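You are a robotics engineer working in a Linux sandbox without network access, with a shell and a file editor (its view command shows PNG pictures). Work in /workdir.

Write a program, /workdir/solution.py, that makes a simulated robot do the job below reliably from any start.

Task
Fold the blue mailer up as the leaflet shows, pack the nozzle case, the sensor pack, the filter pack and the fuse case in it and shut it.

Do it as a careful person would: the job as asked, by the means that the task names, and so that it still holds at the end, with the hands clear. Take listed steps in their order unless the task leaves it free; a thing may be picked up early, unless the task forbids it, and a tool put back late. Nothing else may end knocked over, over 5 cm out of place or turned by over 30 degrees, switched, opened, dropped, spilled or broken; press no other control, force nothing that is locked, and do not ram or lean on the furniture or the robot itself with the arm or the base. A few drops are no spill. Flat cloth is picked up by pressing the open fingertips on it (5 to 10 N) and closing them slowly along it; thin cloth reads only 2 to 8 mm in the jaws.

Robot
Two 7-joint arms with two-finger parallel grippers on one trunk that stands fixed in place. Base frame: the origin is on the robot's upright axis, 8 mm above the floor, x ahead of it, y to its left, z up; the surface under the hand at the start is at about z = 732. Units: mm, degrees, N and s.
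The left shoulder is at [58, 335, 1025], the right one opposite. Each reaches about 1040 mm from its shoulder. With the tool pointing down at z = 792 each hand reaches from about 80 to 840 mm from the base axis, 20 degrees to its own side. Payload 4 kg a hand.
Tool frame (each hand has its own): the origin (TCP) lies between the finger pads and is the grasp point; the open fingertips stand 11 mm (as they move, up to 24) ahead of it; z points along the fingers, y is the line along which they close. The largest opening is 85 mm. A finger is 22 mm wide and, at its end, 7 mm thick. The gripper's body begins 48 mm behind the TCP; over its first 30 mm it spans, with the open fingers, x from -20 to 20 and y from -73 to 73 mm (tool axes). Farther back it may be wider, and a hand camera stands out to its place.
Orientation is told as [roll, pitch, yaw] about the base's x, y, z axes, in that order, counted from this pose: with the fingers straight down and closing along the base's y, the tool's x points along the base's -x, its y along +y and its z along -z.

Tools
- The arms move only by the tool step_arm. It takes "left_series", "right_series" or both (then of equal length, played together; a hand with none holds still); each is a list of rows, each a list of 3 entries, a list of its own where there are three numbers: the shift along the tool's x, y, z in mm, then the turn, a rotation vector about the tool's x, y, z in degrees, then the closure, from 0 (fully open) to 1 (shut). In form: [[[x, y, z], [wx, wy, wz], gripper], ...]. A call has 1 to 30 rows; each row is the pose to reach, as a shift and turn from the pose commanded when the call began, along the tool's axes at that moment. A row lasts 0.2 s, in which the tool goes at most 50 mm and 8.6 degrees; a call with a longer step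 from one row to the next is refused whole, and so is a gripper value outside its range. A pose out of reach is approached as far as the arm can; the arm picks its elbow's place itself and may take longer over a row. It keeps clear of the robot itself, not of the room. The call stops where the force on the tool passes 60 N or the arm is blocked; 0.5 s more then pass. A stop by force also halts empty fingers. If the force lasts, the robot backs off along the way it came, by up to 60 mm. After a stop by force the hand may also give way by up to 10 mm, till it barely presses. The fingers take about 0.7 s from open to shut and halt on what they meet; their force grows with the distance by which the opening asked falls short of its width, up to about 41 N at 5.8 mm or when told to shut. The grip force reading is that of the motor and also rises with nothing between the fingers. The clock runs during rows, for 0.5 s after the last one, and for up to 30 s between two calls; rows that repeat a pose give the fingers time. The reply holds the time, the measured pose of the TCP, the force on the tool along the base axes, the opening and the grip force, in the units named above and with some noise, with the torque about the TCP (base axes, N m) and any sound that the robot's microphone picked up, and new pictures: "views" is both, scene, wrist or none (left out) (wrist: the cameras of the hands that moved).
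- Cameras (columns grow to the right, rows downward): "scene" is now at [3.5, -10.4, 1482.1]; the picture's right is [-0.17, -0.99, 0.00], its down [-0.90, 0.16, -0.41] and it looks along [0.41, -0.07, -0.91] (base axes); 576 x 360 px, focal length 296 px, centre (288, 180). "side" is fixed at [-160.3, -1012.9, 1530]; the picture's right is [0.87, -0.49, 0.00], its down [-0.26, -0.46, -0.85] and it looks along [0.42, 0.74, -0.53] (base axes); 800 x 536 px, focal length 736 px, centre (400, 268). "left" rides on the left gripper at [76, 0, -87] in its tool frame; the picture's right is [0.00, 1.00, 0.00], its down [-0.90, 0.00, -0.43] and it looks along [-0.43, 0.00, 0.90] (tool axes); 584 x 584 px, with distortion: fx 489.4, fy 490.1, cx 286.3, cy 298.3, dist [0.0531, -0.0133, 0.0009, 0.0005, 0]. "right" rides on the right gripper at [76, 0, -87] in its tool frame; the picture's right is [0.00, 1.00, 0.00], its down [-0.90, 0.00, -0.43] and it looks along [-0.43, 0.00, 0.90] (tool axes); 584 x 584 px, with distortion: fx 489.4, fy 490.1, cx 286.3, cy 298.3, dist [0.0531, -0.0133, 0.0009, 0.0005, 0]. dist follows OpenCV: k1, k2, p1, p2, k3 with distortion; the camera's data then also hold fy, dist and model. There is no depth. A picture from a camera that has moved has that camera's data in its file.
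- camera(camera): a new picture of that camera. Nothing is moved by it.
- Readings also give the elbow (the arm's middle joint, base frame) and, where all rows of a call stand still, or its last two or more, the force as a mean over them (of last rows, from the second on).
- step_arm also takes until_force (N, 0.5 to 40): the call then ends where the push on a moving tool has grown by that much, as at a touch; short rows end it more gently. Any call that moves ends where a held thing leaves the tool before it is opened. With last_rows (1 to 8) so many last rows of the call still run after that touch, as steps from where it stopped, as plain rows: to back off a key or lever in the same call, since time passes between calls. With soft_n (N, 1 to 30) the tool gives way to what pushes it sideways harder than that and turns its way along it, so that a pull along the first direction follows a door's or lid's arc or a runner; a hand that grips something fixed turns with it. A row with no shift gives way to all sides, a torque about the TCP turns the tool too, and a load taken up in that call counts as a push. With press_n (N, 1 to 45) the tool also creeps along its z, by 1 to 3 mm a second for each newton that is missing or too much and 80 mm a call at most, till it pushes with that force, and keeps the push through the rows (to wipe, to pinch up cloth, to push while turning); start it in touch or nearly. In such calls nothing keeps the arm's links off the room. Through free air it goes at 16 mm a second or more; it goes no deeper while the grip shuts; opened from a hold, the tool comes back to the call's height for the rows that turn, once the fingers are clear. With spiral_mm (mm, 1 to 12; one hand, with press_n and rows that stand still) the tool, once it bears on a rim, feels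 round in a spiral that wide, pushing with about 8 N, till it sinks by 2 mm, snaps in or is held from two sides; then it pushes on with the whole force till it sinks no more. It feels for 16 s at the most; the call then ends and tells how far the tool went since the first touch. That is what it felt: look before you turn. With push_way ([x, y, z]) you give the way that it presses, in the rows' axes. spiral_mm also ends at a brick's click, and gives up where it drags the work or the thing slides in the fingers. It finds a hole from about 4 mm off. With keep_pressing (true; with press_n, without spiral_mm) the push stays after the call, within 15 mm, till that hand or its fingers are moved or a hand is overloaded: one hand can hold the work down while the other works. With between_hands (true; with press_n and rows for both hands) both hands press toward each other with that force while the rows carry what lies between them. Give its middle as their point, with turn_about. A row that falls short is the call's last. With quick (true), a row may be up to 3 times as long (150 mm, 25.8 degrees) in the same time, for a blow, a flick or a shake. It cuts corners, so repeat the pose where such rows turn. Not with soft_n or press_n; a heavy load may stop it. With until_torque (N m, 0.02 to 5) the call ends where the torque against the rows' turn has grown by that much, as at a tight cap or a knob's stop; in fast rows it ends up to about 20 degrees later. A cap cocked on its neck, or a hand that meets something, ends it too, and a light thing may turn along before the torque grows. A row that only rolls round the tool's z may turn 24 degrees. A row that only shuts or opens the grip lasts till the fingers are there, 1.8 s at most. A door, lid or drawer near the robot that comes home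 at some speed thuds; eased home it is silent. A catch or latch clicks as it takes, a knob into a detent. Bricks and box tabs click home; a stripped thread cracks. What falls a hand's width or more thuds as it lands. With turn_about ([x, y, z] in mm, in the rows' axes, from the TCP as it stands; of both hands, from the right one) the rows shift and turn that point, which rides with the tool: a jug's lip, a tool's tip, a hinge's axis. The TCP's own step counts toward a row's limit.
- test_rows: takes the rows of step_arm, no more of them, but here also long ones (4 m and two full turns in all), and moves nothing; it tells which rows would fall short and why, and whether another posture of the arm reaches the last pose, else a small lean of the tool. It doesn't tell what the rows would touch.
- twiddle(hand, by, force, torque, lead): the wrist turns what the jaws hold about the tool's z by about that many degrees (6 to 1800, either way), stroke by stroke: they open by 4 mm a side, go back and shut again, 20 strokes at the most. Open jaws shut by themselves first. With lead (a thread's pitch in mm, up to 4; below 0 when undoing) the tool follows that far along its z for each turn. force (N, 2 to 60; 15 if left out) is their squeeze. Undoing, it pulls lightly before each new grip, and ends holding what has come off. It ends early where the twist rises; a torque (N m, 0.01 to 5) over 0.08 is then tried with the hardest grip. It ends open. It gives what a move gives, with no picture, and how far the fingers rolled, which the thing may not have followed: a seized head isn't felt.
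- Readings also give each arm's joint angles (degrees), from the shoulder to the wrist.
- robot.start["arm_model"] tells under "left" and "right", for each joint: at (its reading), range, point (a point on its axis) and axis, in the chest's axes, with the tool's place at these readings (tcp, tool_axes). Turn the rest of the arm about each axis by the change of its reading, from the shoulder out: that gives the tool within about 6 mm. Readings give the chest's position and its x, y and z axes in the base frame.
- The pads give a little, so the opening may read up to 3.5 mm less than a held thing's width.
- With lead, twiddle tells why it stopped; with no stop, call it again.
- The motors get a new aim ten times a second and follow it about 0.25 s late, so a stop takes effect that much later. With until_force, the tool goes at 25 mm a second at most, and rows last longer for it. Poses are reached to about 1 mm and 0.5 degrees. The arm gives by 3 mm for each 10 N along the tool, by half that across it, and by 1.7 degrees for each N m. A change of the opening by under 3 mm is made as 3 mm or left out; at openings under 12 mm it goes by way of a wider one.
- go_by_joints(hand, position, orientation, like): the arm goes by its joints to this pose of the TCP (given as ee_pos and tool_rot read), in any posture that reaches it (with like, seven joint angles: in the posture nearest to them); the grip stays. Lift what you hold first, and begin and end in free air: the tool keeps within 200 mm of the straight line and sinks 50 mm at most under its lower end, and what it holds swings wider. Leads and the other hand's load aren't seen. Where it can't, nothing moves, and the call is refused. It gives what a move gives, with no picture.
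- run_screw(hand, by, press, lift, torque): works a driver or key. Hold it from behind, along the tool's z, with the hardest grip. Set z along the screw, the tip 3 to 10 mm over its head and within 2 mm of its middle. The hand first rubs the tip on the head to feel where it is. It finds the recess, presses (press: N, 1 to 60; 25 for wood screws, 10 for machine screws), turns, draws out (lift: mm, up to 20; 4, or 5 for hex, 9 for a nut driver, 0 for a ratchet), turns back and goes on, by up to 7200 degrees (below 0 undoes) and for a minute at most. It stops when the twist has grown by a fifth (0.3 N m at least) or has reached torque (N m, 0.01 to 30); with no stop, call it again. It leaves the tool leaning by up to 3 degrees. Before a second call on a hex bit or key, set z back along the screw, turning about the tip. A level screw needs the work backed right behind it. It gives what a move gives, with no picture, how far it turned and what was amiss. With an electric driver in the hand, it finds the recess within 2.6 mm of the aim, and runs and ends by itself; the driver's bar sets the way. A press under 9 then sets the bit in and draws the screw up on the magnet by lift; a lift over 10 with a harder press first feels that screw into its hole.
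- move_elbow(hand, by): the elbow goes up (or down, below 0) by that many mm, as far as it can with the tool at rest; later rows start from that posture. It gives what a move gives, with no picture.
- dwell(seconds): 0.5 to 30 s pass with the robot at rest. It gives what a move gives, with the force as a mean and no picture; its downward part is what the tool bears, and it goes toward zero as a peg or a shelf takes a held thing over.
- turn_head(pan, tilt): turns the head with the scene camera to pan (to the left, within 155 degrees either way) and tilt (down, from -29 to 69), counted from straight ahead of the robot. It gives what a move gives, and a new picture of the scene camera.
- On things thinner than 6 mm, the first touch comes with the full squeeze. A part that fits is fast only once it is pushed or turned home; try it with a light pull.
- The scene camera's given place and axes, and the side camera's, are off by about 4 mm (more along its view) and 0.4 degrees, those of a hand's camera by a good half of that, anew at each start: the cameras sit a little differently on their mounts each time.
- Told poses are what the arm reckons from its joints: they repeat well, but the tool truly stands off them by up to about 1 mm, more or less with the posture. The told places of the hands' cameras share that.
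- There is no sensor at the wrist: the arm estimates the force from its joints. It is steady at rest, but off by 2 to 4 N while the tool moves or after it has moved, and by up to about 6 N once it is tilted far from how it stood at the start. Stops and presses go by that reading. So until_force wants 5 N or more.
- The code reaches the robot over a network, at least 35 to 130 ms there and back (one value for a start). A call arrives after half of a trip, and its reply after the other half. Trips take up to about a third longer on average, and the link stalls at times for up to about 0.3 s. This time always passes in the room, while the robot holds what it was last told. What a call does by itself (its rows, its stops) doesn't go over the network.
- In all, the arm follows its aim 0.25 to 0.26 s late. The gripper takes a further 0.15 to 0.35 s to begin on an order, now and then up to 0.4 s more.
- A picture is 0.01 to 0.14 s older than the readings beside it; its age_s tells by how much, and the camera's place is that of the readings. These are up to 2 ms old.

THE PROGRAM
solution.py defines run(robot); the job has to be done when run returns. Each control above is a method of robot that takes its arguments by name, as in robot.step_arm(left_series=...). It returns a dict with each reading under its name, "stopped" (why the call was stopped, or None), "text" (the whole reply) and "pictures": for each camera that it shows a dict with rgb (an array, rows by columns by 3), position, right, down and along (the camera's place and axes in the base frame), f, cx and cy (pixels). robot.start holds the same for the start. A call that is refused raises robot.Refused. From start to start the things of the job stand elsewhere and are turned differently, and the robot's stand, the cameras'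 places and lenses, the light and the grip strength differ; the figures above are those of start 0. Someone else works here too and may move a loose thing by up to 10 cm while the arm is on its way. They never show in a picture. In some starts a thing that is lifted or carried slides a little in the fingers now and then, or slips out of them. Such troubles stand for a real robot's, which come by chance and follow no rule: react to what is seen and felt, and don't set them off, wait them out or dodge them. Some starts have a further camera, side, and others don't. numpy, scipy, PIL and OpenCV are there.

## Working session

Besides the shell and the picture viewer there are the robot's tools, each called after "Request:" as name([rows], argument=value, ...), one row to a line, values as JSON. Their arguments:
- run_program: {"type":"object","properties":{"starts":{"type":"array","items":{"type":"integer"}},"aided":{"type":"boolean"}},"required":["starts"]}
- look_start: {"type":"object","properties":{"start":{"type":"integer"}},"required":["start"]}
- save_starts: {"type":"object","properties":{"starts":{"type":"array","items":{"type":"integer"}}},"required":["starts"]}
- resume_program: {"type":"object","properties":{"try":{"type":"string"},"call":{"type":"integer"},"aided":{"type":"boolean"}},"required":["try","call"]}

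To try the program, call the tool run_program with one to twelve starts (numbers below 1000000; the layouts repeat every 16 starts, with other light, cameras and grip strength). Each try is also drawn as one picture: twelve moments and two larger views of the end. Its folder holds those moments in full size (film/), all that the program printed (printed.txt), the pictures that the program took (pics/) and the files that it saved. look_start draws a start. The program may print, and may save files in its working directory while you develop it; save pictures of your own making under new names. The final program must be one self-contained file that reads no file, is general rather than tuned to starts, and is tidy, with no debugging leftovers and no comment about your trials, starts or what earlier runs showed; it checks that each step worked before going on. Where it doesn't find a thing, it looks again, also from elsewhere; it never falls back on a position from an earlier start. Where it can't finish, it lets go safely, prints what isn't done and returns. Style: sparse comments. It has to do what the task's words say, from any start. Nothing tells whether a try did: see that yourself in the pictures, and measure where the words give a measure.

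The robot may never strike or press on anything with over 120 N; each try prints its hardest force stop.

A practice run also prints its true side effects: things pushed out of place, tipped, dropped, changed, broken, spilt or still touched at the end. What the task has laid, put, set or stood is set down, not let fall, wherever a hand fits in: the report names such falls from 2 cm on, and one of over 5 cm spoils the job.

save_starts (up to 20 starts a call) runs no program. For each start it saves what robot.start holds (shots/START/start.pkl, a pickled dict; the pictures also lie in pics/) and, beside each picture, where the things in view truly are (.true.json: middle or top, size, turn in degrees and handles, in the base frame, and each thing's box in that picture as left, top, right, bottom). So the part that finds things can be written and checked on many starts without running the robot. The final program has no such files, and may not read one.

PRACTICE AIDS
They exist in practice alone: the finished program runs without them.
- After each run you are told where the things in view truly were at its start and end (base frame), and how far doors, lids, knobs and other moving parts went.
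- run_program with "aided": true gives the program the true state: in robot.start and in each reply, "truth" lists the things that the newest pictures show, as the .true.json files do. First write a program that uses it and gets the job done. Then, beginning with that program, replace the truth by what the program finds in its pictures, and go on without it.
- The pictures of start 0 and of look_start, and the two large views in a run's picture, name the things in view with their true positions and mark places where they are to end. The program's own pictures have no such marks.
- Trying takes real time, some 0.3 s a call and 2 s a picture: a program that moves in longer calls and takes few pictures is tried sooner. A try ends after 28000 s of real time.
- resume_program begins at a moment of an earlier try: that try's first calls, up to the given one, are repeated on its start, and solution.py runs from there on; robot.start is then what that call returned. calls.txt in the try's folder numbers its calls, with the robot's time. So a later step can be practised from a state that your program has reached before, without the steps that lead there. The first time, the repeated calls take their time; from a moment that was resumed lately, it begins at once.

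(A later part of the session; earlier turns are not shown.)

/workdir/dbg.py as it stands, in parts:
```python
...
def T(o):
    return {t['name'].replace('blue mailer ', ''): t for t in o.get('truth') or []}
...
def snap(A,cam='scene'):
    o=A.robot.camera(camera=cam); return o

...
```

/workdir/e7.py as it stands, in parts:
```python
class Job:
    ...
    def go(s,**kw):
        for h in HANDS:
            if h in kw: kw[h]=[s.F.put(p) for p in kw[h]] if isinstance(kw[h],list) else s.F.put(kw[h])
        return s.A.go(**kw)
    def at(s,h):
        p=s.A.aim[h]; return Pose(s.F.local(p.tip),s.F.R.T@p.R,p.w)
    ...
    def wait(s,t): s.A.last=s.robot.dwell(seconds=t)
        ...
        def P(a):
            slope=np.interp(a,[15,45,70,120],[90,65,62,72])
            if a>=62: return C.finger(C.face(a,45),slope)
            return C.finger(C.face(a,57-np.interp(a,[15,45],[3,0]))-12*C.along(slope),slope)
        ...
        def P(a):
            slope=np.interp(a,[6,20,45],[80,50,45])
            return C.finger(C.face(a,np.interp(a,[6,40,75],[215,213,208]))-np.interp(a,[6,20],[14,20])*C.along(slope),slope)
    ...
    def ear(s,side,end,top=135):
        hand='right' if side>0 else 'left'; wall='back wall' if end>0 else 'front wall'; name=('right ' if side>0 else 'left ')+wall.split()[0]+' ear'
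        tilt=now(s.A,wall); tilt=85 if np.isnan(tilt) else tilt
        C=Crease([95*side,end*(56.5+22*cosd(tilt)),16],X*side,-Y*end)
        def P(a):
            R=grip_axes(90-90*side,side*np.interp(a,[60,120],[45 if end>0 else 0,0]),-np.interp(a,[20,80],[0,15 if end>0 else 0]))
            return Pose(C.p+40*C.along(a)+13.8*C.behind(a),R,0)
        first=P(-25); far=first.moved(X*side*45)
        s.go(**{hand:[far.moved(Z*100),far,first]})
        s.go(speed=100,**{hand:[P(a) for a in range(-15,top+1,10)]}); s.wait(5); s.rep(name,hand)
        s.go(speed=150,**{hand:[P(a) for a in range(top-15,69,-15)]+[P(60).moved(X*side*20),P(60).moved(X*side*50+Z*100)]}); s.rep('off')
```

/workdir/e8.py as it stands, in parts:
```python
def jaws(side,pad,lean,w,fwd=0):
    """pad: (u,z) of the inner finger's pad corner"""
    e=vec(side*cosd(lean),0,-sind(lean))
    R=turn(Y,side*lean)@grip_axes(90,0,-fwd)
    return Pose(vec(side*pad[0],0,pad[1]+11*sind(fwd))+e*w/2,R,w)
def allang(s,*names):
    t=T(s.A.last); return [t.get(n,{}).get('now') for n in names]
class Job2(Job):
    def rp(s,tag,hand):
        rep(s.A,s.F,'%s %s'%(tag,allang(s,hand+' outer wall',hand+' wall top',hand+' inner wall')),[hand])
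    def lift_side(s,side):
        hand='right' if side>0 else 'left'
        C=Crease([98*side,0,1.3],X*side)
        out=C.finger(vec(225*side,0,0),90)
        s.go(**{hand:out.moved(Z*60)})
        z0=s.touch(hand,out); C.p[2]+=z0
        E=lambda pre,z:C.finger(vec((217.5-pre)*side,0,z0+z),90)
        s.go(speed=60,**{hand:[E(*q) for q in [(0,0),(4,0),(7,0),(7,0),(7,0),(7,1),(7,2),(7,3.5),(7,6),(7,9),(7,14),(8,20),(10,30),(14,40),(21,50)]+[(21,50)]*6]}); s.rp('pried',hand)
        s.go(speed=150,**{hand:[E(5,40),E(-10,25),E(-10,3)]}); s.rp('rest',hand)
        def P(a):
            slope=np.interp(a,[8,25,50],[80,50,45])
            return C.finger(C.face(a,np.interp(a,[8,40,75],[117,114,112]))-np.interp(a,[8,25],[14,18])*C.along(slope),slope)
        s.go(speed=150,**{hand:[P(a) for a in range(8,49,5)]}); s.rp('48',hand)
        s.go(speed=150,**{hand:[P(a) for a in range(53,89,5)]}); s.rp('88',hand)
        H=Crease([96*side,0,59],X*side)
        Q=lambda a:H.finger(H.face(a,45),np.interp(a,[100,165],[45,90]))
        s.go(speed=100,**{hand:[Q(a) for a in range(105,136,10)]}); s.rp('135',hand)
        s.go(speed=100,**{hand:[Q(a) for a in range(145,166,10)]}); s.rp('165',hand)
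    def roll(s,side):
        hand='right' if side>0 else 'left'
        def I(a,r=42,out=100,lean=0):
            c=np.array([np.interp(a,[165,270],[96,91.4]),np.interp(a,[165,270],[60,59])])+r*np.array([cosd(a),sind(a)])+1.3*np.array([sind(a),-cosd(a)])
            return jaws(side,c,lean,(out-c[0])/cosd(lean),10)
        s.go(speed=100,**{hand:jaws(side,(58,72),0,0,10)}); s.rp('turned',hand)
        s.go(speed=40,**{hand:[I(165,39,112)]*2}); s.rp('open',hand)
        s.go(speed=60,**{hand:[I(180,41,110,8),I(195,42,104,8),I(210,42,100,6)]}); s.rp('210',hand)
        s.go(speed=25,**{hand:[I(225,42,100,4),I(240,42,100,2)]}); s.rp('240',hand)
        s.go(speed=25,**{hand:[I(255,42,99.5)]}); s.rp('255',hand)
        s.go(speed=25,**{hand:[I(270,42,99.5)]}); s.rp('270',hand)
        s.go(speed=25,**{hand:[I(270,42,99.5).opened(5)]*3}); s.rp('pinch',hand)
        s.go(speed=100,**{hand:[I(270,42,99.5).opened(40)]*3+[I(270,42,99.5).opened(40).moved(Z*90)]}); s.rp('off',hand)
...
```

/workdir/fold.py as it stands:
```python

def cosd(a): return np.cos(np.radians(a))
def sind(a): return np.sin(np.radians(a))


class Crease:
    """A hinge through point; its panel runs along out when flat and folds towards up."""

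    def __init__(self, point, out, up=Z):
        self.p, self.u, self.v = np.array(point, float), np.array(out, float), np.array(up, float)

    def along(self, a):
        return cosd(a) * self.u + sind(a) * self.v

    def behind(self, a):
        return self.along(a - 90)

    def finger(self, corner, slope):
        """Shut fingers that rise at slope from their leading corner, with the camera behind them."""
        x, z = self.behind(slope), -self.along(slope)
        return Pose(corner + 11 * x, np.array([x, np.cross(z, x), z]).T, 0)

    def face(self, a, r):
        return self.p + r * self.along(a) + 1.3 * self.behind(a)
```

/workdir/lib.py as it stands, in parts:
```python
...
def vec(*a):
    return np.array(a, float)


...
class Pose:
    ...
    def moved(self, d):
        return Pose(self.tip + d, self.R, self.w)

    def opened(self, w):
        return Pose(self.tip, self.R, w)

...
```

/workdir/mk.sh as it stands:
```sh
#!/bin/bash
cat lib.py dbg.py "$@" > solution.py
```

```bash
cd /workdir
python3 - <<'EOF'
s=open('e7.py').read()
s=s.replace("-np.interp(a,[20,80],[0,15 if end>0 else 0]))","-np.interp(a,[20,80,140,165],[0,15,15,22] if end>0 else [0,0,0,-8]))")
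s=s.replace("[P(a) for a in range(-15,top+1,10)]}); s.wait(5)","[P(a) for a in range(-15,top+1,15)]}); s.wait(3)")
s=s.replace("22*cosd(tilt)),16]","16*cosd(tilt)),14]").replace("s.go(speed=100,**{hand:[P(a) for a in range(-15","s.go(speed=150,**{hand:[P(a) for a in range(-15")
open('e7.py','w').write(s)
s=open('e8.py').read()
s=s.replace("""            slope=np.interp(a,[8,25,50],[80,50,45])
            return C.finger(C.face(a,np.interp(a,[8,40,75],[117,114,112]))-np.interp(a,[8,25],[14,18])*C.along(slope),slope)
        s.go(speed=150,**{hand:[P(a) for a in range(8,49,5)]}); s.rp('48',hand)
        s.go(speed=150,**{hand:[P(a) for a in range(53,89,5)]}); s.rp('88',hand)
""","""            return C.finger(C.face(a,np.interp(a,[1,5,12,22,35],[116,108,94,79,72])),np.interp(a,[1,5,12,22,35],[85,70,52,50,45]))
        s.go(speed=100,**{hand:[P(a) for a in (1,5,12)]}); s.rp('12',hand)
        s.go(speed=100,**{hand:[P(a) for a in (17,22)]}); s.rp('22',hand)
        s.go(speed=100,**{hand:[P(a) for a in (28,35,42,48)]}); s.rp('48',hand)
        s.go(speed=100,**{hand:[P(a) for a in range(56,89,8)]}); s.rp('88',hand)
""")
s=s.replace("range(105,136,10)","range(95,136,10)")
open('e8.py','w').write(s)
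EOF
cat > r.py <<'EOF'
def run(robot):
    J=Job2(robot)
    J.ear(-1,1,165); J.ear(-1,-1,165)
    J.lift_side(-1); J.roll(-1)
EOF
./mk.sh fold.py e7.py e8.py r.py
```

```text
(no output)
```

Request:
resume_program(try="031_start10", call=56, aided=true)

```text
start 10: the program ran to its end; ended at 215 s after 27 calls; force stops 0; side effects: spares mailer is still touched; spares mailer right front ear is still touched; spares mailer right back ear is still touched; spares mailer right side is still touched; picture: runs/033_start10/film.png
truly, at the start (base frame, mm): blue mailer middle [538.0, 18.0, 741.0], turned -175.0 degrees; nozzle case middle [432.0, 307.0, 748.0], turned 39.0 degrees; blue mailer inside top [538.0, 14.0, 743.0], turned -175.0 degrees; sensor pack middle [598.0, 303.0, 748.0], turned -131.0 degrees; filter pack middle [379.0, -230.0, 748.0], turned 130.0 degrees; fuse case middle [552.0, -352.0, 748.0], turned 171.0 degrees; blue mailer front wall middle [531.0, 102.0, 741.0], turned to 0.0 degrees (shut 90.0, open 0.0); blue mailer right front ear middle [412.0, 92.0, 741.0], turned to -0.0 degrees (shut 90.0, open 0.0); blue mailer tuck flap middle [557.0, -229.0, 741.0], turned to -0.0 degrees (shut 90.0, open 0.0); blue mailer right lid wing middle [444.0, -159.0, 741.0], turned to 0.0 degrees (shut 90.0, open 0.0); blue mailer lid middle [551.0, -150.0, 741.0], turned to -0.0 degrees (shut 90.0, open 0.0); blue mailer left front ear middle [651.0, 111.0, 741.0], turned to -0.0 degrees (shut 90.0, open 0.0); blue mailer back wall middle [545.0, -67.0, 741.0], turned to -0.0 degrees (shut 90.0, open 0.0); blue mailer right outer wall middle [411.0, 8.0, 741.0], turned to -0.0 degrees (shut 90.0, open 0.0); blue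 mailer right back ear middle [425.0, -75.0, 741.0], turned to 0.0 degrees (shut 90.0, open 0.0); blue mailer left lid wing middle [659.0, -142.0, 741.0], turned to 0.0 degrees (shut 90.0, open 0.0)
truly, at the end (base frame, mm): blue mailer middle [480.0, 15.0, 741.0], turned -90.0 degrees; nozzle case middle [432.0, 307.0, 748.0], turned 39.0 degrees; blue mailer inside top [484.0, 15.0, 743.0], turned -90.0 degrees; sensor pack middle [598.0, 303.0, 748.0], turned -131.0 degrees; filter pack middle [379.0, -230.0, 748.0], turned 130.0 degrees; fuse case middle [552.0, -352.0, 748.0], turned 171.0 degrees; blue mailer right back ear middle [510.0, -80.0, 768.0], turned to 90.5 degrees (shut 90.0, open 0.0); blue mailer right front ear middle [448.0, -79.0, 768.0], turned to 90.4 degrees (shut 90.0, open 0.0); blue mailer right outer wall middle [479.0, -112.0, 741.0], turned to 0.0 degrees (shut 90.0, open 0.0); blue mailer left inner wall middle [480.0, 125.0, 807.0], turned to 61.7 degrees (shut 90.0, open 0.0); blue mailer right wall top middle [478.0, -143.0, 741.0], turned to 0.0 degrees (shut 90.0, open 0.0); blue mailer left lid wing middle [560.0, 123.0, 849.0], turned to 0.0 degrees (shut 90.0, open 0.0); blue mailer left wall top middle [481.0, 149.0, 790.0], turned to 36.9 degrees (shut 90.0, open 0.0); blue mailer right inner wall middle [478.0, -175.0, 741.0], turned to -0.0 degrees (shut 90.0, open 0.0); blue mailer left front ear middle [449.0, 111.0, 768.0], turned to 89.1 degrees (shut 90.0, open 0.0); blue mailer left outer wall middle [480.0, 132.0, 764.0], turned to 51.5 degrees (shut 90.0, open 0.0)
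truly, parts that move: blue mailer front wall turns from 90 (shut) to 0 (open) degrees: 0 at the start, 0 to 92.4 on the way, 92.4 at the end; blue mailer right front ear turns from 90 (shut) to 0 (open) degrees: -0 at the start, -0 to 90.4 on the way, 90.4 at the end; blue mailer tuck flap turns from 90 (shut) to 0 (open) degrees: -0 at the start, -0 to -0 on the way, -0 at the end; blue mailer right lid wing turns from 90 (shut) to 0 (open) degrees: 0 at the start, 0 to 0 on the way, 0 at the end; blue mailer lid turns from 90 (shut) to 0 (open) degrees: -0 at the start, -27 to -0 on the way, -27 at the end; blue mailer left front ear turns from 90 (shut) to 0 (open) degrees: -0 at the start, -7.4 to 166.3 on the way, 89.1 at the end; blue mailer back wall turns from 90 (shut) to 0 (open) degrees: -0 at the start, -0 to 91.2 on the way, 91.2 at the end; blue mailer right outer wall turns from 90 (shut) to 0 (open) degrees: -0 at the start, -0 to -0 on the way, 0 at the end
M[478.0, 15.0, 741.0] y-90 t0
pried [5.9, 27.4, 15.0] t=190 |l [-210.1, 0.4, 49.9] w0.0 F[-3.5, -0.3, 0.7]  bW=91 fW=92 LiW=15 LoW=6 LWT=27 RbE=90 RfE=90 M[478.0, 15.0, 741.0] y-90 t0
rest [-0.0, 9.3, 0.0] t=191 |l [-239.0, -0.6, 1.9] w0.0 F[0.6, -0.4, 1.1]  bW=91 fW=92 LWT=9 RbE=90 RfE=90 M[478.0, 15.0, 741.0] y-90 t0
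12 [9.6, 17.6, 5.6] t=193 |l [-198.7, 0.2, 12.0] w0.0 F[1.0, 0.5, 1.3]  bW=91 fW=92 LiW=6 LoW=10 LWT=18 RbE=90 RfE=90 M[479.0, 15.0, 741.0] y-90 t0
22 [13.6, 24.5, 10.3] t=194 |l [-180.6, 0.0, 22.3] w0.0 F[-0.8, 0.4, -0.4]  LbE=92 LfE=95 LiW=10 LoW=14 LWT=24 RbE=90 RfE=90 M[479.0, 15.0, 741.0] y-90 t0
48 [44.7, 7.3, -6.2] t=196 |l [-163.6, 1.4, 49.4] w0.0 F[-12.9, -4.3, 12.4]  LbE=92 LfE=95 LiW=-6 LoW=45 LWT=7 RbE=90 RfE=90 M[479.0, 15.0, 741.0] y-90 t0
88 [91.0, -2.3, -42.8] t=197 |l [-118.0, 1.2, 67.8] w0.0 F[-14.0, -2.9, 9.2]  LbE=106 LfE=106 LiW=-43 LoW=91 LWT=-2 RbE=90 RfE=90 M[479.0, 15.0, 741.0] y-90 t0
135 [90.7, 21.8, 27.8] t=199 |l [-75.0, -0.2, 87.3] w0.0 F[-1.1, -1.2, 1.5]  LbE=99 LfE=99 LiW=28 LoW=91 LWT=22 RbE=90 RfE=90 M[479.0, 15.0, 741.0] y-90 t0
165 [90.6, 49.5, 28.9] t=200 |l [-63.8, 0.8, 71.6] w0.0 F[-0.9, 0.8, 1.8]  LbE=94 LfE=96 LiW=29 LoW=91 LWT=50 RbE=90 RfE=90 M[479.0, 15.0, 741.0] y-90 t0
turned [90.3, 52.3, 24.8] t=204 |l [-58.3, -0.2, 73.7] w0.0 F[0.7, -0.6, 1.5]  LbE=92 LfE=95 LiW=25 LoW=90 LWT=52 RbE=90 RfE=90 M[479.0, 15.0, 741.0] y-90 t0
open [84.7, 58.9, 26.3] t=205 |l [-85.5, -0.3, 72.9] w53.4 F[1.2, -1.2, 1.6]  LbE=92 LfE=95 LiW=26 LoW=85 LWT=59 RbE=90 RfE=90 M[479.0, 15.0, 741.0] y-90 t0
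210 [90.3, 67.1, 54.1] t=207 |l [-79.2, 0.6, 39.2] w42.9 F[-0.1, 0.4, 2.2]  LbE=92 LfE=95 LiW=54 LoW=90 LWT=67 RbE=90 RfE=90 M[479.0, 15.0, 741.0] y-90 t0
240 [90.3, 66.8, 85.8] t=208 |l [-86.8, 0.4, 24.9] w27.3 F[-0.4, 0.1, 3.2]  LbE=92 LfE=95 LiW=86 LoW=90 LWT=67 RbE=90 RfE=90 M[480.0, 15.0, 741.0] y-90 t0
255 [90.3, 66.6, 100.3] t=210 |l [-91.1, 0.4, 20.9] w18.3 F[-0.7, -0.6, 2.9]  LbE=92 LfE=94 LiW=100 LoW=90 LWT=67 RbE=90 RfE=90 M[480.0, 15.0, 741.0] y-90 t0
270 [90.3, 66.4, 113.3] t=211 |l [-95.8, 0.2, 18.7] w9.8 F[-0.4, -0.7, 1.3]  LbE=90 LfE=90 LiW=113 LoW=90 LWT=66 RbE=90 RfE=90 M[480.0, 15.0, 741.0] y-90 t0
pinch [90.2, 66.4, 113.5] t=212 |l [-95.9, 0.3, 18.3] w9.4 F[-0.0, -1.8, 1.9]  LbE=90 LfE=90 LiW=114 LoW=90 LWT=66 RbE=90 RfE=90 M[480.0, 15.0, 741.0] y-90 t0
off [51.5, 36.9, 61.7] t=215 |l [-95.3, -0.4, 108.3] w40.6 F[-0.7, -1.7, -0.4]  LfE=89 LiW=62 LoW=52 LWT=37 RbE=90 RfE=90 M[480.0, 15.0, 741.0] y-90 t0
```

```bash
cd /workdir && sed -i 's/\[116,108,94,79,72\]/[116,108,97,92,90]/' e8.py && head -4 runs/033_start10/printed.txt | cut -c1-150; tail -4 runs/033_start10/calls.txt; cat > r.py <<'EOF'
def run(robot):
    J=Job2(robot); h='left'
    p=J.at(h).opened(5)
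    for d in (2,4,6,8):
        J.go(speed=25,**{h:[p.moved(-Z*d)]*2}); J.rp('down%d'%d,h)
    p=p.moved(-Z*8)
    J.go(speed=100,**{h:[p.opened(40)]*3+[p.opened(40).moved(Z*90)]}); J.rp('off',h)
EOF
./mk.sh fold.py e7.py e8.py r.py
```

```text
left back ear t=164 |l [-60.2, 32.6, 14.3] w0.0 F[-0.6, -2.0, -1.2]  bW=91 fW=92 LbE=162 LfE=-7 RbE=90 RfE=90 M[478.0, 15.0, 741.0] y-90 t0
off t=168  bW=91 fW=92 RbE=90 RfE=90 M[478.0, 15.0, 741.0] y-90 t0
left front ear t=178 |l [-59.8, -31.9, 14.4] w0.0 F[0.4, 0.6, 0.5]  bW=91 fW=92 LbE=92 LfE=166 RbE=90 RfE=90 M[478.0, 15.0, 741.0] y-90 t0
off t=181  bW=91 fW=92 LfE=95 RbE=90 RfE=90 M[478.0, 15.0, 741.0] y-90 t0
80 210.0 s step_arm
81 211.0 s step_arm
82 212.4 s step_arm
83 214.6 s step_arm
```

Request:
resume_program(try="033_start10", call=82, aided=true)

```text
start 10: the program ran to its end; ended at 219 s after 5 calls; force stops 0; side effects: spares mailer is still touched; spares mailer right front ear is still touched; spares mailer right back ear is still touched; spares mailer right side is still touched; picture: runs/034_start10/film.png
truly, at the start (base frame, mm): blue mailer middle [538.0, 18.0, 741.0], turned -175.0 degrees; nozzle case middle [432.0, 307.0, 748.0], turned 39.0 degrees; blue mailer inside top [538.0, 14.0, 743.0], turned -175.0 degrees; sensor pack middle [598.0, 303.0, 748.0], turned -131.0 degrees; filter pack middle [379.0, -230.0, 748.0], turned 130.0 degrees; fuse case middle [552.0, -352.0, 748.0], turned 171.0 degrees; blue mailer front wall middle [531.0, 102.0, 741.0], turned to 0.0 degrees (shut 90.0, open 0.0); blue mailer right front ear middle [412.0, 92.0, 741.0], turned to -0.0 degrees (shut 90.0, open 0.0); blue mailer tuck flap middle [557.0, -229.0, 741.0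], turned to -0.0 degrees (shut 90.0, open 0.0); blue mailer right lid wing middle [444.0, -159.0, 741.0], turned to 0.0 degrees (shut 90.0, open 0.0); blue mailer lid middle [551.0, -150.0, 741.0], turned to -0.0 degrees (shut 90.0, open 0.0); blue mailer left front ear middle [651.0, 111.0, 741.0], turned to -0.0 degrees (shut 90.0, open 0.0); blue mailer back wall middle [545.0, -67.0, 741.0], turned to -0.0 degrees (shut 90.0, open 0.0); blue mailer right outer wall middle [411.0, 8.0, 741.0], turned to -0.0 degrees (shut 90.0, open 0.0); blue mailer right back ear middle [425.0, -75.0, 741.0], turned to 0.0 degrees (shut 90.0, open 0.0); blue mailer left lid wing middle [659.0, -142.0, 741.0], turned to 0.0 degrees (shut 90.0, open 0.0)
truly, at the end (base frame, mm): blue mailer middle [480.0, 15.0, 741.0], turned -90.0 degrees; nozzle case middle [432.0, 307.0, 748.0], turned 39.0 degrees; blue mailer inside top [484.0, 15.0, 743.0], turned -90.0 degrees; sensor pack middle [598.0, 303.0, 748.0], turned -131.0 degrees; filter pack middle [379.0, -230.0, 748.0], turned 130.0 degrees; fuse case middle [552.0, -352.0, 748.0], turned 171.0 degrees; blue mailer right back ear middle [510.0, -80.0, 768.0], turned to 90.5 degrees (shut 90.0, open 0.0); blue mailer right front ear middle [448.0, -79.0, 768.0], turned to 90.4 degrees (shut 90.0, open 0.0); blue mailer right outer wall middle [479.0, -112.0, 741.0], turned to 0.0 degrees (shut 90.0, open 0.0); blue mailer left inner wall middle [480.0, 124.0, 805.0], turned to 66.3 degrees (shut 90.0, open 0.0); blue mailer right wall top middle [478.0, -143.0, 741.0], turned to 0.0 degrees (shut 90.0, open 0.0); blue mailer left wall top middle [481.0, 149.0, 790.0], turned to 37.3 degrees (shut 90.0, open 0.0); blue mailer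 left lid wing middle [560.0, 123.0, 849.0], turned to 0.0 degrees (shut 90.0, open 0.0); blue mailer left front ear middle [449.0, 111.0, 768.0], turned to 89.1 degrees (shut 90.0, open 0.0); blue mailer right inner wall middle [478.0, -175.0, 741.0], turned to -0.0 degrees (shut 90.0, open 0.0); blue mailer left outer wall middle [480.0, 132.0, 764.0], turned to 51.5 degrees (shut 90.0, open 0.0)
truly, parts that move: blue mailer front wall turns from 90 (shut) to 0 (open) degrees: 0 at the start, 0 to 92.4 on the way, 92.4 at the end; blue mailer right front ear turns from 90 (shut) to 0 (open) degrees: -0 at the start, -0 to 90.4 on the way, 90.4 at the end; blue mailer tuck flap turns from 90 (shut) to 0 (open) degrees: -0 at the start, -0 to -0 on the way, -0 at the end; blue mailer right lid wing turns from 90 (shut) to 0 (open) degrees: 0 at the start, 0 to 0 on the way, 0 at the end; blue mailer lid turns from 90 (shut) to 0 (open) degrees: -0 at the start, -27 to -0 on the way, -27 at the end; blue mailer left front ear turns from 90 (shut) to 0 (open) degrees: -0 at the start, -7.4 to 166.3 on the way, 89.1 at the end; blue mailer back wall turns from 90 (shut) to 0 (open) degrees: -0 at the start, -0 to 91.2 on the way, 91.2 at the end; blue mailer right outer wall turns from 90 (shut) to 0 (open) degrees: -0 at the start, -0 to -0 on the way, 0 at the end
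down2 [90.2, 66.4, 113.5] t=213 |l [-95.9, -2.1, 18.0] w9.4 F[-0.5, -2.6, 4.2]  LbE=90 LfE=90 LiW=114 LoW=90 LWT=66 RbE=90 RfE=90 M[480.0, 15.0, 741.0] y-90 t0
down4 [90.2, 66.4, 113.5] t=214 |l [-95.9, -2.2, 18.0] w9.4 F[-0.9, -1.8, 7.8]  LbE=90 LfE=90 LiW=114 LoW=90 LWT=66 RbE=90 RfE=90 M[480.0, 15.0, 741.0] y-90 t0
down6 [90.2, 66.4, 113.5] t=215 |l [-95.9, -2.1, 18.0] w9.4 F[-1.6, -3.1, 12.0]  LbE=90 LfE=90 LiW=114 LoW=90 LWT=66 RbE=90 RfE=90 M[480.0, 15.0, 741.0] y-90 t0
down8 [90.2, 66.4, 113.5] t=216 |l [-95.9, -2.1, 17.9] w9.4 F[-2.6, -4.2, 15.8]  LbE=90 LfE=90 LiW=114 LoW=90 LWT=66 RbE=90 RfE=90 M[480.0, 15.0, 741.0] y-90 t0
off [51.5, 37.3, 66.3] t=219 |l [-95.7, -2.5, 100.0] w40.6 F[-0.6, -0.9, -0.2]  LfE=89 LiW=66 LoW=52 LWT=37 RbE=90 RfE=90 M[480.0, 15.0, 741.0] y-90 t0
```

```bash
cd /workdir
python3 - <<'EOF'
s=open('e8.py').read()
s=s.replace("""        Q=lambda a:H.finger(H.face(a,45),np.interp(a,[100,165],[45,90]))""","""        Q=lambda a:H.finger(H.face(a,np.interp(a,[95,165],[32,30])),np.interp(a,[100,165],[45,90]))""")
s=s.replace("""s.rp('165',hand)
""","""s.rp('165',hand)
        s.go(speed=30,**{hand:[Q(165).moved(-Z*9)]}); s.rp('190',hand); s.wait(3); s.rp('190',hand)
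""")
s=s.replace("""jaws(side,(58,72),0,0,10)}); s.rp('turned',hand)
        s.go(speed=40,**{hand:[I(165,39,112)]*2})""","""jaws(side,(68,62),0,0,10)}); s.rp('turned',hand)
        s.go(speed=40,**{hand:[I(172,32,112)]*2})""")
open('e8.py','w').write(s)
EOF
cat > r.py <<'EOF'
def run(robot):
    J=Job2(robot)
    J.lift_side(-1); J.roll(-1)
EOF
./mk.sh fold.py e7.py e8.py r.py
```

```text
(no output)
```

Request:
resume_program(try="033_start10", call=64, aided=true)

```text
start 10: the program ran to its end; ended at 219 s after 21 calls; force stops 0; side effects: spares mailer is still touched; spares mailer right front ear is still touched; spares mailer right back ear is still touched; spares mailer right side is still touched; picture: runs/035_start10/film.png
truly, at the start (base frame, mm): blue mailer middle [538.0, 18.0, 741.0], turned -175.0 degrees; nozzle case middle [432.0, 307.0, 748.0], turned 39.0 degrees; blue mailer inside top [538.0, 14.0, 743.0], turned -175.0 degrees; sensor pack middle [598.0, 303.0, 748.0], turned -131.0 degrees; filter pack middle [379.0, -230.0, 748.0], turned 130.0 degrees; fuse case middle [552.0, -352.0, 748.0], turned 171.0 degrees; blue mailer front wall middle [531.0, 102.0, 741.0], turned to 0.0 degrees (shut 90.0, open 0.0); blue mailer right front ear middle [412.0, 92.0, 741.0], turned to -0.0 degrees (shut 90.0, open 0.0); blue mailer tuck flap middle [557.0, -229.0, 741.0], turned to -0.0 degrees (shut 90.0, open 0.0); blue mailer right lid wing middle [444.0, -159.0, 741.0], turned to 0.0 degrees (shut 90.0, open 0.0); blue mailer lid middle [551.0, -150.0, 741.0], turned to -0.0 degrees (shut 90.0, open 0.0); blue mailer left front ear middle [651.0, 111.0, 741.0], turned to -0.0 degrees (shut 90.0,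 open 0.0); blue mailer back wall middle [545.0, -67.0, 741.0], turned to -0.0 degrees (shut 90.0, open 0.0); blue mailer right outer wall middle [411.0, 8.0, 741.0], turned to -0.0 degrees (shut 90.0, open 0.0); blue mailer right back ear middle [425.0, -75.0, 741.0], turned to 0.0 degrees (shut 90.0, open 0.0); blue mailer left lid wing middle [659.0, -142.0, 741.0], turned to 0.0 degrees (shut 90.0, open 0.0)
truly, at the end (base frame, mm): blue mailer middle [479.0, 16.0, 741.0], turned -90.0 degrees; nozzle case middle [432.0, 307.0, 748.0], turned 39.0 degrees; blue mailer inside top [483.0, 16.0, 743.0], turned -90.0 degrees; sensor pack middle [598.0, 303.0, 748.0], turned -131.0 degrees; filter pack middle [379.0, -230.0, 748.0], turned 130.0 degrees; fuse case middle [552.0, -352.0, 748.0], turned 171.0 degrees; blue mailer right back ear middle [510.0, -79.0, 768.0], turned to 90.5 degrees (shut 90.0, open 0.0); blue mailer right front ear middle [448.0, -79.0, 768.0], turned to 90.4 degrees (shut 90.0, open 0.0); blue mailer right outer wall middle [479.0, -111.0, 741.0], turned to 0.0 degrees (shut 90.0, open 0.0); blue mailer right wall top middle [479.0, -143.0, 741.0], turned to 0.0 degrees (shut 90.0, open 0.0); blue mailer left inner wall middle [479.0, 123.0, 804.0], turned to 60.0 degrees (shut 90.0, open 0.0); blue mailer left lid wing middle [559.0, 124.0, 849.0], turned to 0.0 degrees (shut 90.0, open 0.0); blue mailer left wall top middle [479.0, 149.0, 790.0], turned to 45.9 degrees (shut 90.0, open 0.0); blue mailer right inner wall middle [479.0, -174.0, 741.0], turned to -0.0 degrees (shut 90.0, open 0.0); blue mailer left front ear middle [448.0, 111.0, 768.0], turned to 89.1 degrees (shut 90.0, open 0.0); blue mailer left back ear middle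 [510.0, 111.0, 768.0], turned to 89.5 degrees (shut 90.0, open 0.0)
truly, parts that move: blue mailer front wall turns from 90 (shut) to 0 (open) degrees: 0 at the start, 0 to 92.4 on the way, 92.4 at the end; blue mailer right front ear turns from 90 (shut) to 0 (open) degrees: -0 at the start, -0 to 90.4 on the way, 90.4 at the end; blue mailer tuck flap turns from 90 (shut) to 0 (open) degrees: -0 at the start, -0 to -0 on the way, -0 at the end; blue mailer right lid wing turns from 90 (shut) to 0 (open) degrees: 0 at the start, 0 to 0 on the way, 0 at the end; blue mailer lid turns from 90 (shut) to 0 (open) degrees: -0 at the start, -27 to -0 on the way, -27 at the end; blue mailer left front ear turns from 90 (shut) to 0 (open) degrees: -0 at the start, -7.4 to 166.3 on the way, 89.1 at the end; blue mailer back wall turns from 90 (shut) to 0 (open) degrees: -0 at the start, -0 to 91.2 on the way, 91.1 at the end; blue mailer right outer wall turns from 90 (shut) to 0 (open) degrees: -0 at the start, -0 to 0.1 on the way, 0 at the end
 15.0, 741.0] y-90 t0
12 [8.0, 17.3, 7.3] t=193 |l [-201.3, -0.2, 12.8] w0.0 F[0.3, 0.2, 0.7]  bW=91 fW=92 LiW=7 LoW=8 LWT=17 RbE=90 RfE=90 M[478.0, 15.0, 741.0] y-90 t0
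22 [12.9, 20.9, 9.6] t=194 |l [-192.4, -0.4, 26.8] w0.0 F[1.2, 1.3, -0.6]  bW=91 fW=92 LiW=10 LoW=13 LWT=21 RbE=90 RfE=90 M[479.0, 15.0, 741.0] y-90 t0
48 [37.6, 21.2, 9.4] t=196 |l [-166.8, -0.6, 58.7] w0.0 F[0.5, 0.4, 0.6]  LbE=92 LfE=95 LiW=9 LoW=38 LWT=21 RbE=90 RfE=90 M[479.0, 16.0, 741.0] y-90 t0
88 [79.8, 18.4, 7.8] t=197 |l [-109.7, -1.4, 82.6] w0.0 F[1.0, -0.0, -0.1]  LbE=92 LfE=95 LiW=8 LoW=80 LWT=18 RbE=90 RfE=90 M[479.0, 16.0, 741.0] y-90 t0
135 [90.5, 34.9, 14.1] t=199 |l [-85.9, -1.4, 77.7] w0.0 F[-1.3, -2.5, 1.2]  LbE=93 LfE=95 LiW=14 LoW=90 LWT=35 RbE=90 RfE=90 M[479.0, 16.0, 741.0] y-90 t0
165 [90.5, 62.0, 13.9] t=200 |l [-76.9, -1.0, 68.7] w0.0 F[-0.5, -0.1, 2.2]  LbE=93 LfE=95 LiW=14 LoW=90 LWT=62 RbE=90 RfE=90 M[479.0, 16.0, 741.0] y-90 t0
190 [90.3, 68.3, 21.4] t=201 |l [-75.9, -0.7, 61.5] w0.0 F[0.8, -1.1, 5.5]  LbE=92 LfE=95 LiW=21 LoW=90 LWT=68 RbE=90 RfE=90 M[479.0, 16.0, 741.0] y-90 t0
190 [89.5, 72.7, 18.1] t=205 |l [-76.5, -0.8, 61.0] w0.0 F[0.1, -0.8, 5.0]  LbE=92 LfE=95 LiW=18 LoW=90 LWT=73 RbE=90 RfE=90 M[479.0, 16.0, 741.0] y-90 t0
turned [84.4, 80.0, 14.7] t=208 |l [-68.0, -1.1, 63.2] w0.0 F[0.7, -0.2, 0.2]  LbE=92 LfE=95 LiW=15 LoW=84 LWT=80 RbE=90 RfE=90 M[479.0, 16.0, 741.0] y-90 t0
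open [87.8, 72.3, 13.0] t=209 |l [-87.8, -0.8, 67.5] w47.6 F[0.6, -0.4, 0.5]  LbE=92 LfE=95 LiW=13 LoW=88 LWT=72 RbE=90 RfE=90 M[479.0, 16.0, 741.0] y-90 t0
210 [89.0, 75.3, 43.1] t=211 |l [-79.4, -0.2, 40.9] w44.5 F[-2.0, 0.2, 3.2]  LbE=92 LfE=95 LiW=43 LoW=89 LWT=75 RbE=90 RfE=90 M[479.0, 16.0, 741.0] y-90 t0
240 [89.5, 81.0, 69.6] t=213 |l [-86.5, -0.9, 24.3] w29.2 F[-1.8, 0.3, 2.0]  LbE=92 LfE=95 LiW=70 LoW=90 LWT=81 RbE=90 RfE=90 M[479.0, 16.0, 741.0] y-90 t0
255 [89.6, 81.3, 82.9] t=214 |l [-90.9, -0.6, 21.7] w20.3 F[-2.4, 0.1, 3.8]  LbE=92 LfE=93 LiW=83 LoW=90 LWT=81 RbE=90 RfE=90 M[479.0, 16.0, 741.0] y-90 t0
270 [89.7, 74.2, 96.4] t=216 |l [-93.1, -0.6, 20.7] w16.0 F[-0.0, -0.1, 7.0]  LbE=92 LfE=92 LiW=96 LoW=90 LWT=74 RbE=90 RfE=90 M[479.0, 16.0, 741.0] y-90 t0
pinch [90.3, 69.3, 110.8] t=217 |l [-96.3, -1.0, 19.2] w9.4 F[-3.0, -0.9, 4.1]  LbE=90 LfE=90 LiW=111 LoW=90 LWT=69 RbE=90 RfE=90 M[479.0, 16.0, 741.0] y-90 t0
off [None, 45.9, 60.0] t=219 |l [-94.0, -1.0, 108.7] w40.6 F[-0.2, 0.1, -1.2]  bW=91 LfE=89 LiW=60 LWT=46 RbE=90 RfE=90 M[479.0, 16.0, 741.0] y-90 t0
```

```bash
cd /workdir && cat > r.py <<'EOF'
def run(robot):
    s=Job2(robot); hand='left'; side=-1
    s.go(speed=30,**{hand:[s.at(hand).opened(0).moved(vec(0,0,-13))]}); s.rp('190',hand); s.wait(3); s.rp('190',hand)
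    def I(a,r=42,out=100,lean=0):
        c=np.array([np.interp(a,[165,270],[96,91.4]),np.interp(a,[165,270],[60,59])])+r*np.array([cosd(a),sind(a)])+1.3*np.array([sind(a),-cosd(a)])
        return jaws(side,c,lean,(out-c[0])/cosd(lean),10)
    s.go(speed=100,**{hand:jaws(side,(76,55),0,0,10)}); s.rp('turned',hand)
    s.go(speed=40,**{hand:[I(180,25,108)]*2}); s.rp('open',hand)
    s.go(speed=60,**{hand:[I(195,30,104,8),I(210,35,101,6)]}); s.rp('210',hand)
    s.go(speed=40,**{hand:[I(225,40,100,4),I(240,42,100,2),I(255,42,100)]}); s.rp('255',hand)
    for x in (85,87,89,90,91,92,94,96):
        s.go(speed=25,**{hand:jaws(side,(x,16),0,13,10)}); s.rp('x%d'%x,hand)
    p=I(270,42,99.5).opened(40)
    s.go(speed=100,**{hand:[p]*3+[p.moved(Z*90)]}); s.rp('off',hand)
EOF
python3 - <<'EOF'
s=open('/workdir/e8.py').read()
s=s.replace("hand+' inner wall')),[hand])","hand+' inner wall')),[hand],False)")
open('/workdir/e8.py','w').write(s)
EOF
./mk.sh fold.py e7.py e8.py r.py
```

```text
(no output)
```

Request:
resume_program(try="035_start10", call=75, aided=true)

```text
start 10: the program ran to its end; ended at 222 s after 15 calls; force stops 0; side effects: spares mailer is still touched; spares mailer right front ear is still touched; spares mailer right back ear is still touched; spares mailer right side is still touched; picture: runs/036_start10/film.png
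truly, at the start (base frame, mm): blue mailer middle [538.0, 18.0, 741.0], turned -175.0 degrees; nozzle case middle [432.0, 307.0, 748.0], turned 39.0 degrees; blue mailer inside top [538.0, 14.0, 743.0], turned -175.0 degrees; sensor pack middle [598.0, 303.0, 748.0], turned -131.0 degrees; filter pack middle [379.0, -230.0, 748.0], turned 130.0 degrees; fuse case middle [552.0, -352.0, 748.0], turned 171.0 degrees; blue mailer front wall middle [531.0, 102.0, 741.0], turned to 0.0 degrees (shut 90.0, open 0.0); blue mailer right front ear middle [412.0, 92.0, 741.0], turned to -0.0 degrees (shut 90.0, open 0.0); blue mailer tuck flap middle [557.0, -229.0, 741.0], turned to -0.0 degrees (shut 90.0, open 0.0); blue mailer right lid wing middle [444.0, -159.0, 741.0], turned to 0.0 degrees (shut 90.0, open 0.0); blue mailer lid middle [551.0, -150.0, 741.0], turned to -0.0 degrees (shut 90.0, open 0.0); blue mailer left front ear middle [651.0, 111.0, 741.0], turned to -0.0 degrees (shut 90.0, open 0.0); blue mailer back wall middle [545.0, -67.0, 741.0], turned to -0.0 degrees (shut 90.0, open 0.0); blue mailer right outer wall middle [411.0, 8.0, 741.0], turned to -0.0 degrees (shut 90.0, open 0.0); blue mailer right back ear middle [425.0, -75.0, 741.0], turned to 0.0 degrees (shut 90.0, open 0.0); blue mailer left lid wing middle [659.0, -142.0, 741.0], turned to 0.0 degrees (shut 90.0, open 0.0)
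truly, at the end (base frame, mm): blue mailer middle [479.0, 16.0, 741.0], turned -90.0 degrees; nozzle case middle [432.0, 307.0, 748.0], turned 39.0 degrees; blue mailer inside top [483.0, 16.0, 743.0], turned -90.0 degrees; sensor pack middle [598.0, 303.0, 748.0], turned -131.0 degrees; filter pack middle [379.0, -230.0, 748.0], turned 130.0 degrees; fuse case middle [552.0, -352.0, 748.0], turned 171.0 degrees; blue mailer right back ear middle [510.0, -79.0, 768.0], turned to 90.6 degrees (shut 90.0, open 0.0); blue mailer right front ear middle [448.0, -79.0, 768.0], turned to 90.5 degrees (shut 90.0, open 0.0); blue mailer right outer wall middle [479.0, -111.0, 741.0], turned to 0.0 degrees (shut 90.0, open 0.0); blue mailer right wall top middle [479.0, -143.0, 741.0], turned to 0.0 degrees (shut 90.0, open 0.0); blue mailer left inner wall middle [479.0, 124.0, 803.0], turned to 59.8 degrees (shut 90.0, open 0.0); blue mailer left lid wing middle [559.0, 124.0, 849.0], turned to 0.0 degrees (shut 90.0, open 0.0); blue mailer left wall top middle [479.0, 150.0, 789.0], turned to 46.3 degrees (shut 90.0, open 0.0); blue mailer right inner wall middle [479.0, -174.0, 741.0], turned to -0.0 degrees (shut 90.0, open 0.0); blue mailer left front ear middle [448.0, 111.0, 768.0], turned to 89.5 degrees (shut 90.0, open 0.0); blue mailer left back ear middle [510.0, 111.0, 768.0], turned to 89.5 degrees (shut 90.0, open 0.0)
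truly, parts that move: blue mailer front wall turns from 90 (shut) to 0 (open) degrees: 0 at the start, 0 to 92.4 on the way, 92.4 at the end; blue mailer right front ear turns from 90 (shut) to 0 (open) degrees: -0 at the start, -0 to 90.5 on the way, 90.5 at the end; blue mailer tuck flap turns from 90 (shut) to 0 (open) degrees: -0 at the start, -0 to -0 on the way, -0 at the end; blue mailer right lid wing turns from 90 (shut) to 0 (open) degrees: 0 at the start, 0 to 0 on the way, 0 at the end; blue mailer lid turns from 90 (shut) to 0 (open) degrees: -0 at the start, -0 to -0 on the way, -0 at the end; blue mailer left front ear turns from 90 (shut) to 0 (open) degrees: -0 at the start, -0 to 95.1 on the way, 89.5 at the end; blue mailer back wall turns from 90 (shut) to 0 (open) degrees: -0 at the start, -0 to 91.2 on the way, 91.2 at the end; blue mailer right outer wall turns from 90 (shut) to 0 (open) degrees: -0 at the start, -0 to 0.1 on the way, 0 at the end
190 [90.2, 70.1, 20.9] t=201 |l [-74.8, -1.7, 61.0] w0.0 F[-0.1, -2.8, 11.6]  
190 [89.1, 75.4, 17.1] t=205 |l [-75.9, -1.5, 60.3] w0.0 F[-1.2, -2.4, 11.3]  
turned [87.3, 77.5, 16.7] t=208 |l [-71.9, 1.6, 61.7] w0.0 F[4.9, -1.3, 9.4]  
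open [83.0, 82.3, 14.8] t=209 |l [-90.2, 0.8, 62.1] w37.8 F[0.5, 1.0, 1.7]  
210 [85.5, 85.4, 36.7] t=210 |l [-84.3, 0.3, 44.1] w39.8 F[-2.6, -0.5, 6.3]  
255 [88.8, 80.0, 86.5] t=212 |l [-91.0, -0.0, 20.4] w19.1 F[0.2, -1.0, 2.8] STOP:in row 4 (left hand): the held thing left  
x85 [89.3, 75.4, 95.1] t=213 |l [-92.1, -0.4, 19.9] w16.0 F[-0.6, -2.4, 5.2]  
x87 [89.3, 75.0, 95.7] t=214 |l [-92.2, -0.4, 19.9] w16.0 F[2.1, -2.3, 5.3]  
x89 [89.3, 74.4, 96.9] t=215 |l [-92.4, -0.4, 19.9] w15.6 F[4.6, -2.4, 4.5]  
x90 [89.2, 74.0, 97.6] t=216 |l [-92.8, -0.1, 20.0] w15.2 F[6.4, -0.6, 3.7]  
x91 [89.2, 73.8, 97.9] t=217 |l [-92.9, -0.1, 20.0] w15.2 F[7.8, -0.7, 3.3]  
x92 [89.2, 73.6, 98.4] t=217 |l [-93.0, -0.1, 20.0] w14.8 F[7.8, -0.8, 3.3]  
x94 [89.3, 72.5, 100.4] t=218 |l [-93.3, -0.2, 20.0] w14.0 F[9.8, -1.2, 2.9]  
x96 [89.5, 70.5, 104.3] t=220 |l [-93.9, -0.3, 20.1] w13.3 F[2.6, 0.8, -0.2] STOP:in row 1 (left hand): the held thing left  
off [None, 46.3, 59.8] t=222 |l [-95.7, 0.1, 109.1] w40.2 F[0.7, -1.2, -1.1]
```

```bash
cd /workdir && cat > r.py <<'EOF'
def run(robot):
    s=Job2(robot); hand='left'; side=-1
    p=s.at(hand).opened(0)
    for d in (8,13,18,23):
        s.go(speed=30,**{hand:[p.moved(vec(0,0,-d))]*5}); s.rp('d%d'%d,hand)
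        if d==13: snap(s.A,'left')
    print(allang(s,'front wall','back wall','left front ear','left back ear'))
    for n,v in T(s.A.last).items(): print(n,{k:x for k,x in v.items() if k in('size','pivot','hinge','centre')})
EOF
./mk.sh fold.py e7.py e8.py r.py
```

```text
(no output)
```

Request:
resume_program(try="035_start10", call=75, aided=true)

```text
start 10: the program ran to its end; ended at 207 s after 5 calls; force stops 0; side effects: spares mailer is still touched; spares mailer right front ear is still touched; spares mailer right back ear is still touched; spares mailer right side is still touched; spares mailer left inner is still touched; picture: runs/037_start10/film.png
truly, at the start (base frame, mm): blue mailer middle [538.0, 18.0, 741.0], turned -175.0 degrees; nozzle case middle [432.0, 307.0, 748.0], turned 39.0 degrees; blue mailer inside top [538.0, 14.0, 743.0], turned -175.0 degrees; sensor pack middle [598.0, 303.0, 748.0], turned -131.0 degrees; filter pack middle [379.0, -230.0, 748.0], turned 130.0 degrees; fuse case middle [552.0, -352.0, 748.0], turned 171.0 degrees; blue mailer front wall middle [531.0, 102.0, 741.0], turned to 0.0 degrees (shut 90.0, open 0.0); blue mailer right front ear middle [412.0, 92.0, 741.0], turned to -0.0 degrees (shut 90.0, open 0.0); blue mailer tuck flap middle [557.0, -229.0, 741.0], turned to -0.0 degrees (shut 90.0, open 0.0); blue mailer right lid wing middle [444.0, -159.0, 741.0], turned to 0.0 degrees (shut 90.0, open 0.0); blue mailer lid middle [551.0, -150.0, 741.0], turned to -0.0 degrees (shut 90.0, open 0.0); blue mailer left front ear middle [651.0, 111.0, 741.0], turned to -0.0 degrees (shut 90.0, open 0.0); blue mailer back wall middle [545.0, -67.0, 741.0], turned to -0.0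 degrees (shut 90.0, open 0.0); blue mailer right outer wall middle [411.0, 8.0, 741.0], turned to -0.0 degrees (shut 90.0, open 0.0); blue mailer right back ear middle [425.0, -75.0, 741.0], turned to 0.0 degrees (shut 90.0, open 0.0); blue mailer left lid wing middle [659.0, -142.0, 741.0], turned to 0.0 degrees (shut 90.0, open 0.0)
truly, at the end (base frame, mm): blue mailer middle [479.0, 16.0, 741.0], turned -90.0 degrees; nozzle case middle [432.0, 307.0, 748.0], turned 39.0 degrees; blue mailer inside top [483.0, 16.0, 743.0], turned -90.0 degrees; sensor pack middle [598.0, 303.0, 748.0], turned -131.0 degrees; filter pack middle [379.0, -230.0, 748.0], turned 130.0 degrees; fuse case middle [552.0, -352.0, 748.0], turned 171.0 degrees; blue mailer left inner wall middle [479.0, 80.0, 799.0], turned to 16.0 degrees (shut 90.0, open 0.0); blue mailer right back ear middle [510.0, -79.0, 768.0], turned to 90.4 degrees (shut 90.0, open 0.0); blue mailer right front ear middle [448.0, -79.0, 768.0], turned to 90.3 degrees (shut 90.0, open 0.0); blue mailer left wall top middle [479.0, 111.0, 799.0], turned to 76.5 degrees (shut 90.0, open 0.0); blue mailer right outer wall middle [479.0, -111.0, 741.0], turned to 0.0 degrees (shut 90.0, open 0.0); blue mailer left outer wall middle [479.0, 114.0, 770.0], turned to 89.1 degrees (shut 90.0, open 0.0); blue mailer right wall top middle [478.0, -143.0, 741.0], turned to 0.0 degrees (shut 90.0, open 0.0); blue mailer left lid wing middle [559.0, 123.0, 849.0], turned to 0.0 degrees (shut 90.0, open 0.0); blue mailer right inner wall middle [478.0, -175.0, 741.0], turned to -0.0 degrees (shut 90.0, open 0.0); blue mailer front wall middle [424.0, 16.0, 770.0], turned to 92.4 degrees (shut 90.0, open 0.0)
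truly, parts that move: blue mailer front wall turns from 90 (shut) to 0 (open) degrees: 0 at the start, 0 to 92.4 on the way, 92.4 at the end; blue mailer right front ear turns from 90 (shut) to 0 (open) degrees: -0 at the start, -0 to 90.3 on the way, 90.3 at the end; blue mailer tuck flap turns from 90 (shut) to 0 (open) degrees: -0 at the start, -0 to -0 on the way, -0 at the end; blue mailer right lid wing turns from 90 (shut) to 0 (open) degrees: 0 at the start, 0 to 0 on the way, 0 at the end; blue mailer lid turns from 90 (shut) to 0 (open) degrees: -0 at the start, -0 to -0 on the way, -0 at the end; blue mailer left front ear turns from 90 (shut) to 0 (open) degrees: -0 at the start, -0 to -0 on the way, -0 at the end; blue mailer back wall turns from 90 (shut) to 0 (open) degrees: -0 at the start, -0 to 91.2 on the way, 91.2 at the end; blue mailer right outer wall turns from 90 (shut) to 0 (open) degrees: -0 at the start, -0 to -0 on the way, 0 at the end
d8 [90.0, 69.6, 20.3] t=202 |l [-75.0, -1.8, 61.6] w0.0 F[0.3, -0.6, 4.3]  
d13 [89.5, 73.7, 18.2] t=204 |l [-75.6, -1.5, 60.6] w0.0 F[-0.4, -2.3, 11.1]  
d18 [89.2, 75.8, 16.6] t=205 |l [-75.8, -1.5, 60.2] w0.0 F[-1.4, -4.9, 20.3]  
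d23 [89.1, 76.5, 16.0] t=207 |l [-76.0, -1.4, 60.1] w0.0 F[-4.2, -7.6, 30.1]  
[92.4, None, None, None]
blue mailer {'centre': [479.0, 16.0, 741.0], 'size': [196.0, 113.0, 3.0]}
nozzle case {'centre': [432.0, 307.0, 748.0], 'size': [62.0, 36.0, 16.0]}
inside {'size': [152.0, 86.0]}
sensor pack {'centre': [598.0, 303.0, 748.0], 'size': [72.0, 28.0, 17.0]}
filter pack {'centre': [379.0, -230.0, 748.0], 'size': [56.0, 36.0, 16.0]}
fuse case {'centre': [552.0, -352.0, 748.0], 'size': [54.0, 42.0, 16.0]}
left inner wall {'centre': [479.0, 80.0, 799.0], 'pivot': [479.0, 108.0, 800.0]}
right back ear {'centre': [510.0, -79.0, 768.0], 'pivot': [535.0, -79.0, 771.0]}
right front ear {'centre': [448.0, -79.0, 768.0], 'pivot': [423.0, -79.0, 771.0]}
left wall top {'centre': [479.0, 111.0, 799.0], 'pivot': [479.0, 115.0, 798.0]}
right outer wall {'centre': [479.0, -111.0, 741.0], 'pivot': [479.0, -83.0, 741.0]}
left outer wall {'centre': [479.0, 114.0, 770.0], 'pivot': [479.0, 114.0, 741.0]}
right wall top {'centre': [478.0, -143.0, 741.0], 'pivot': [478.0, -140.0, 741.0]}
left lid wing {'centre': [559.0, 123.0, 849.0], 'pivot': [558.0, 102.0, 846.0]}
right inner wall {'centre': [478.0, -175.0, 741.0], 'pivot': [478.0, -146.0, 741.0]}
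front wall {'centre': [424.0, 16.0, 770.0], 'pivot': [422.0, 16.0, 741.0]}
```

```bash
cd /workdir && python3 -c "
import cv2,glob,numpy as np
f=sorted(glob.glob('runs/037_start10/pics/*left.png'))[-1]
cv2.imwrite('v/a.png',cv2.resize(cv2.imread(f),None,fx=2,fy=2,interpolation=cv2.INTER_CUBIC))"
```

```text
(no output)
```

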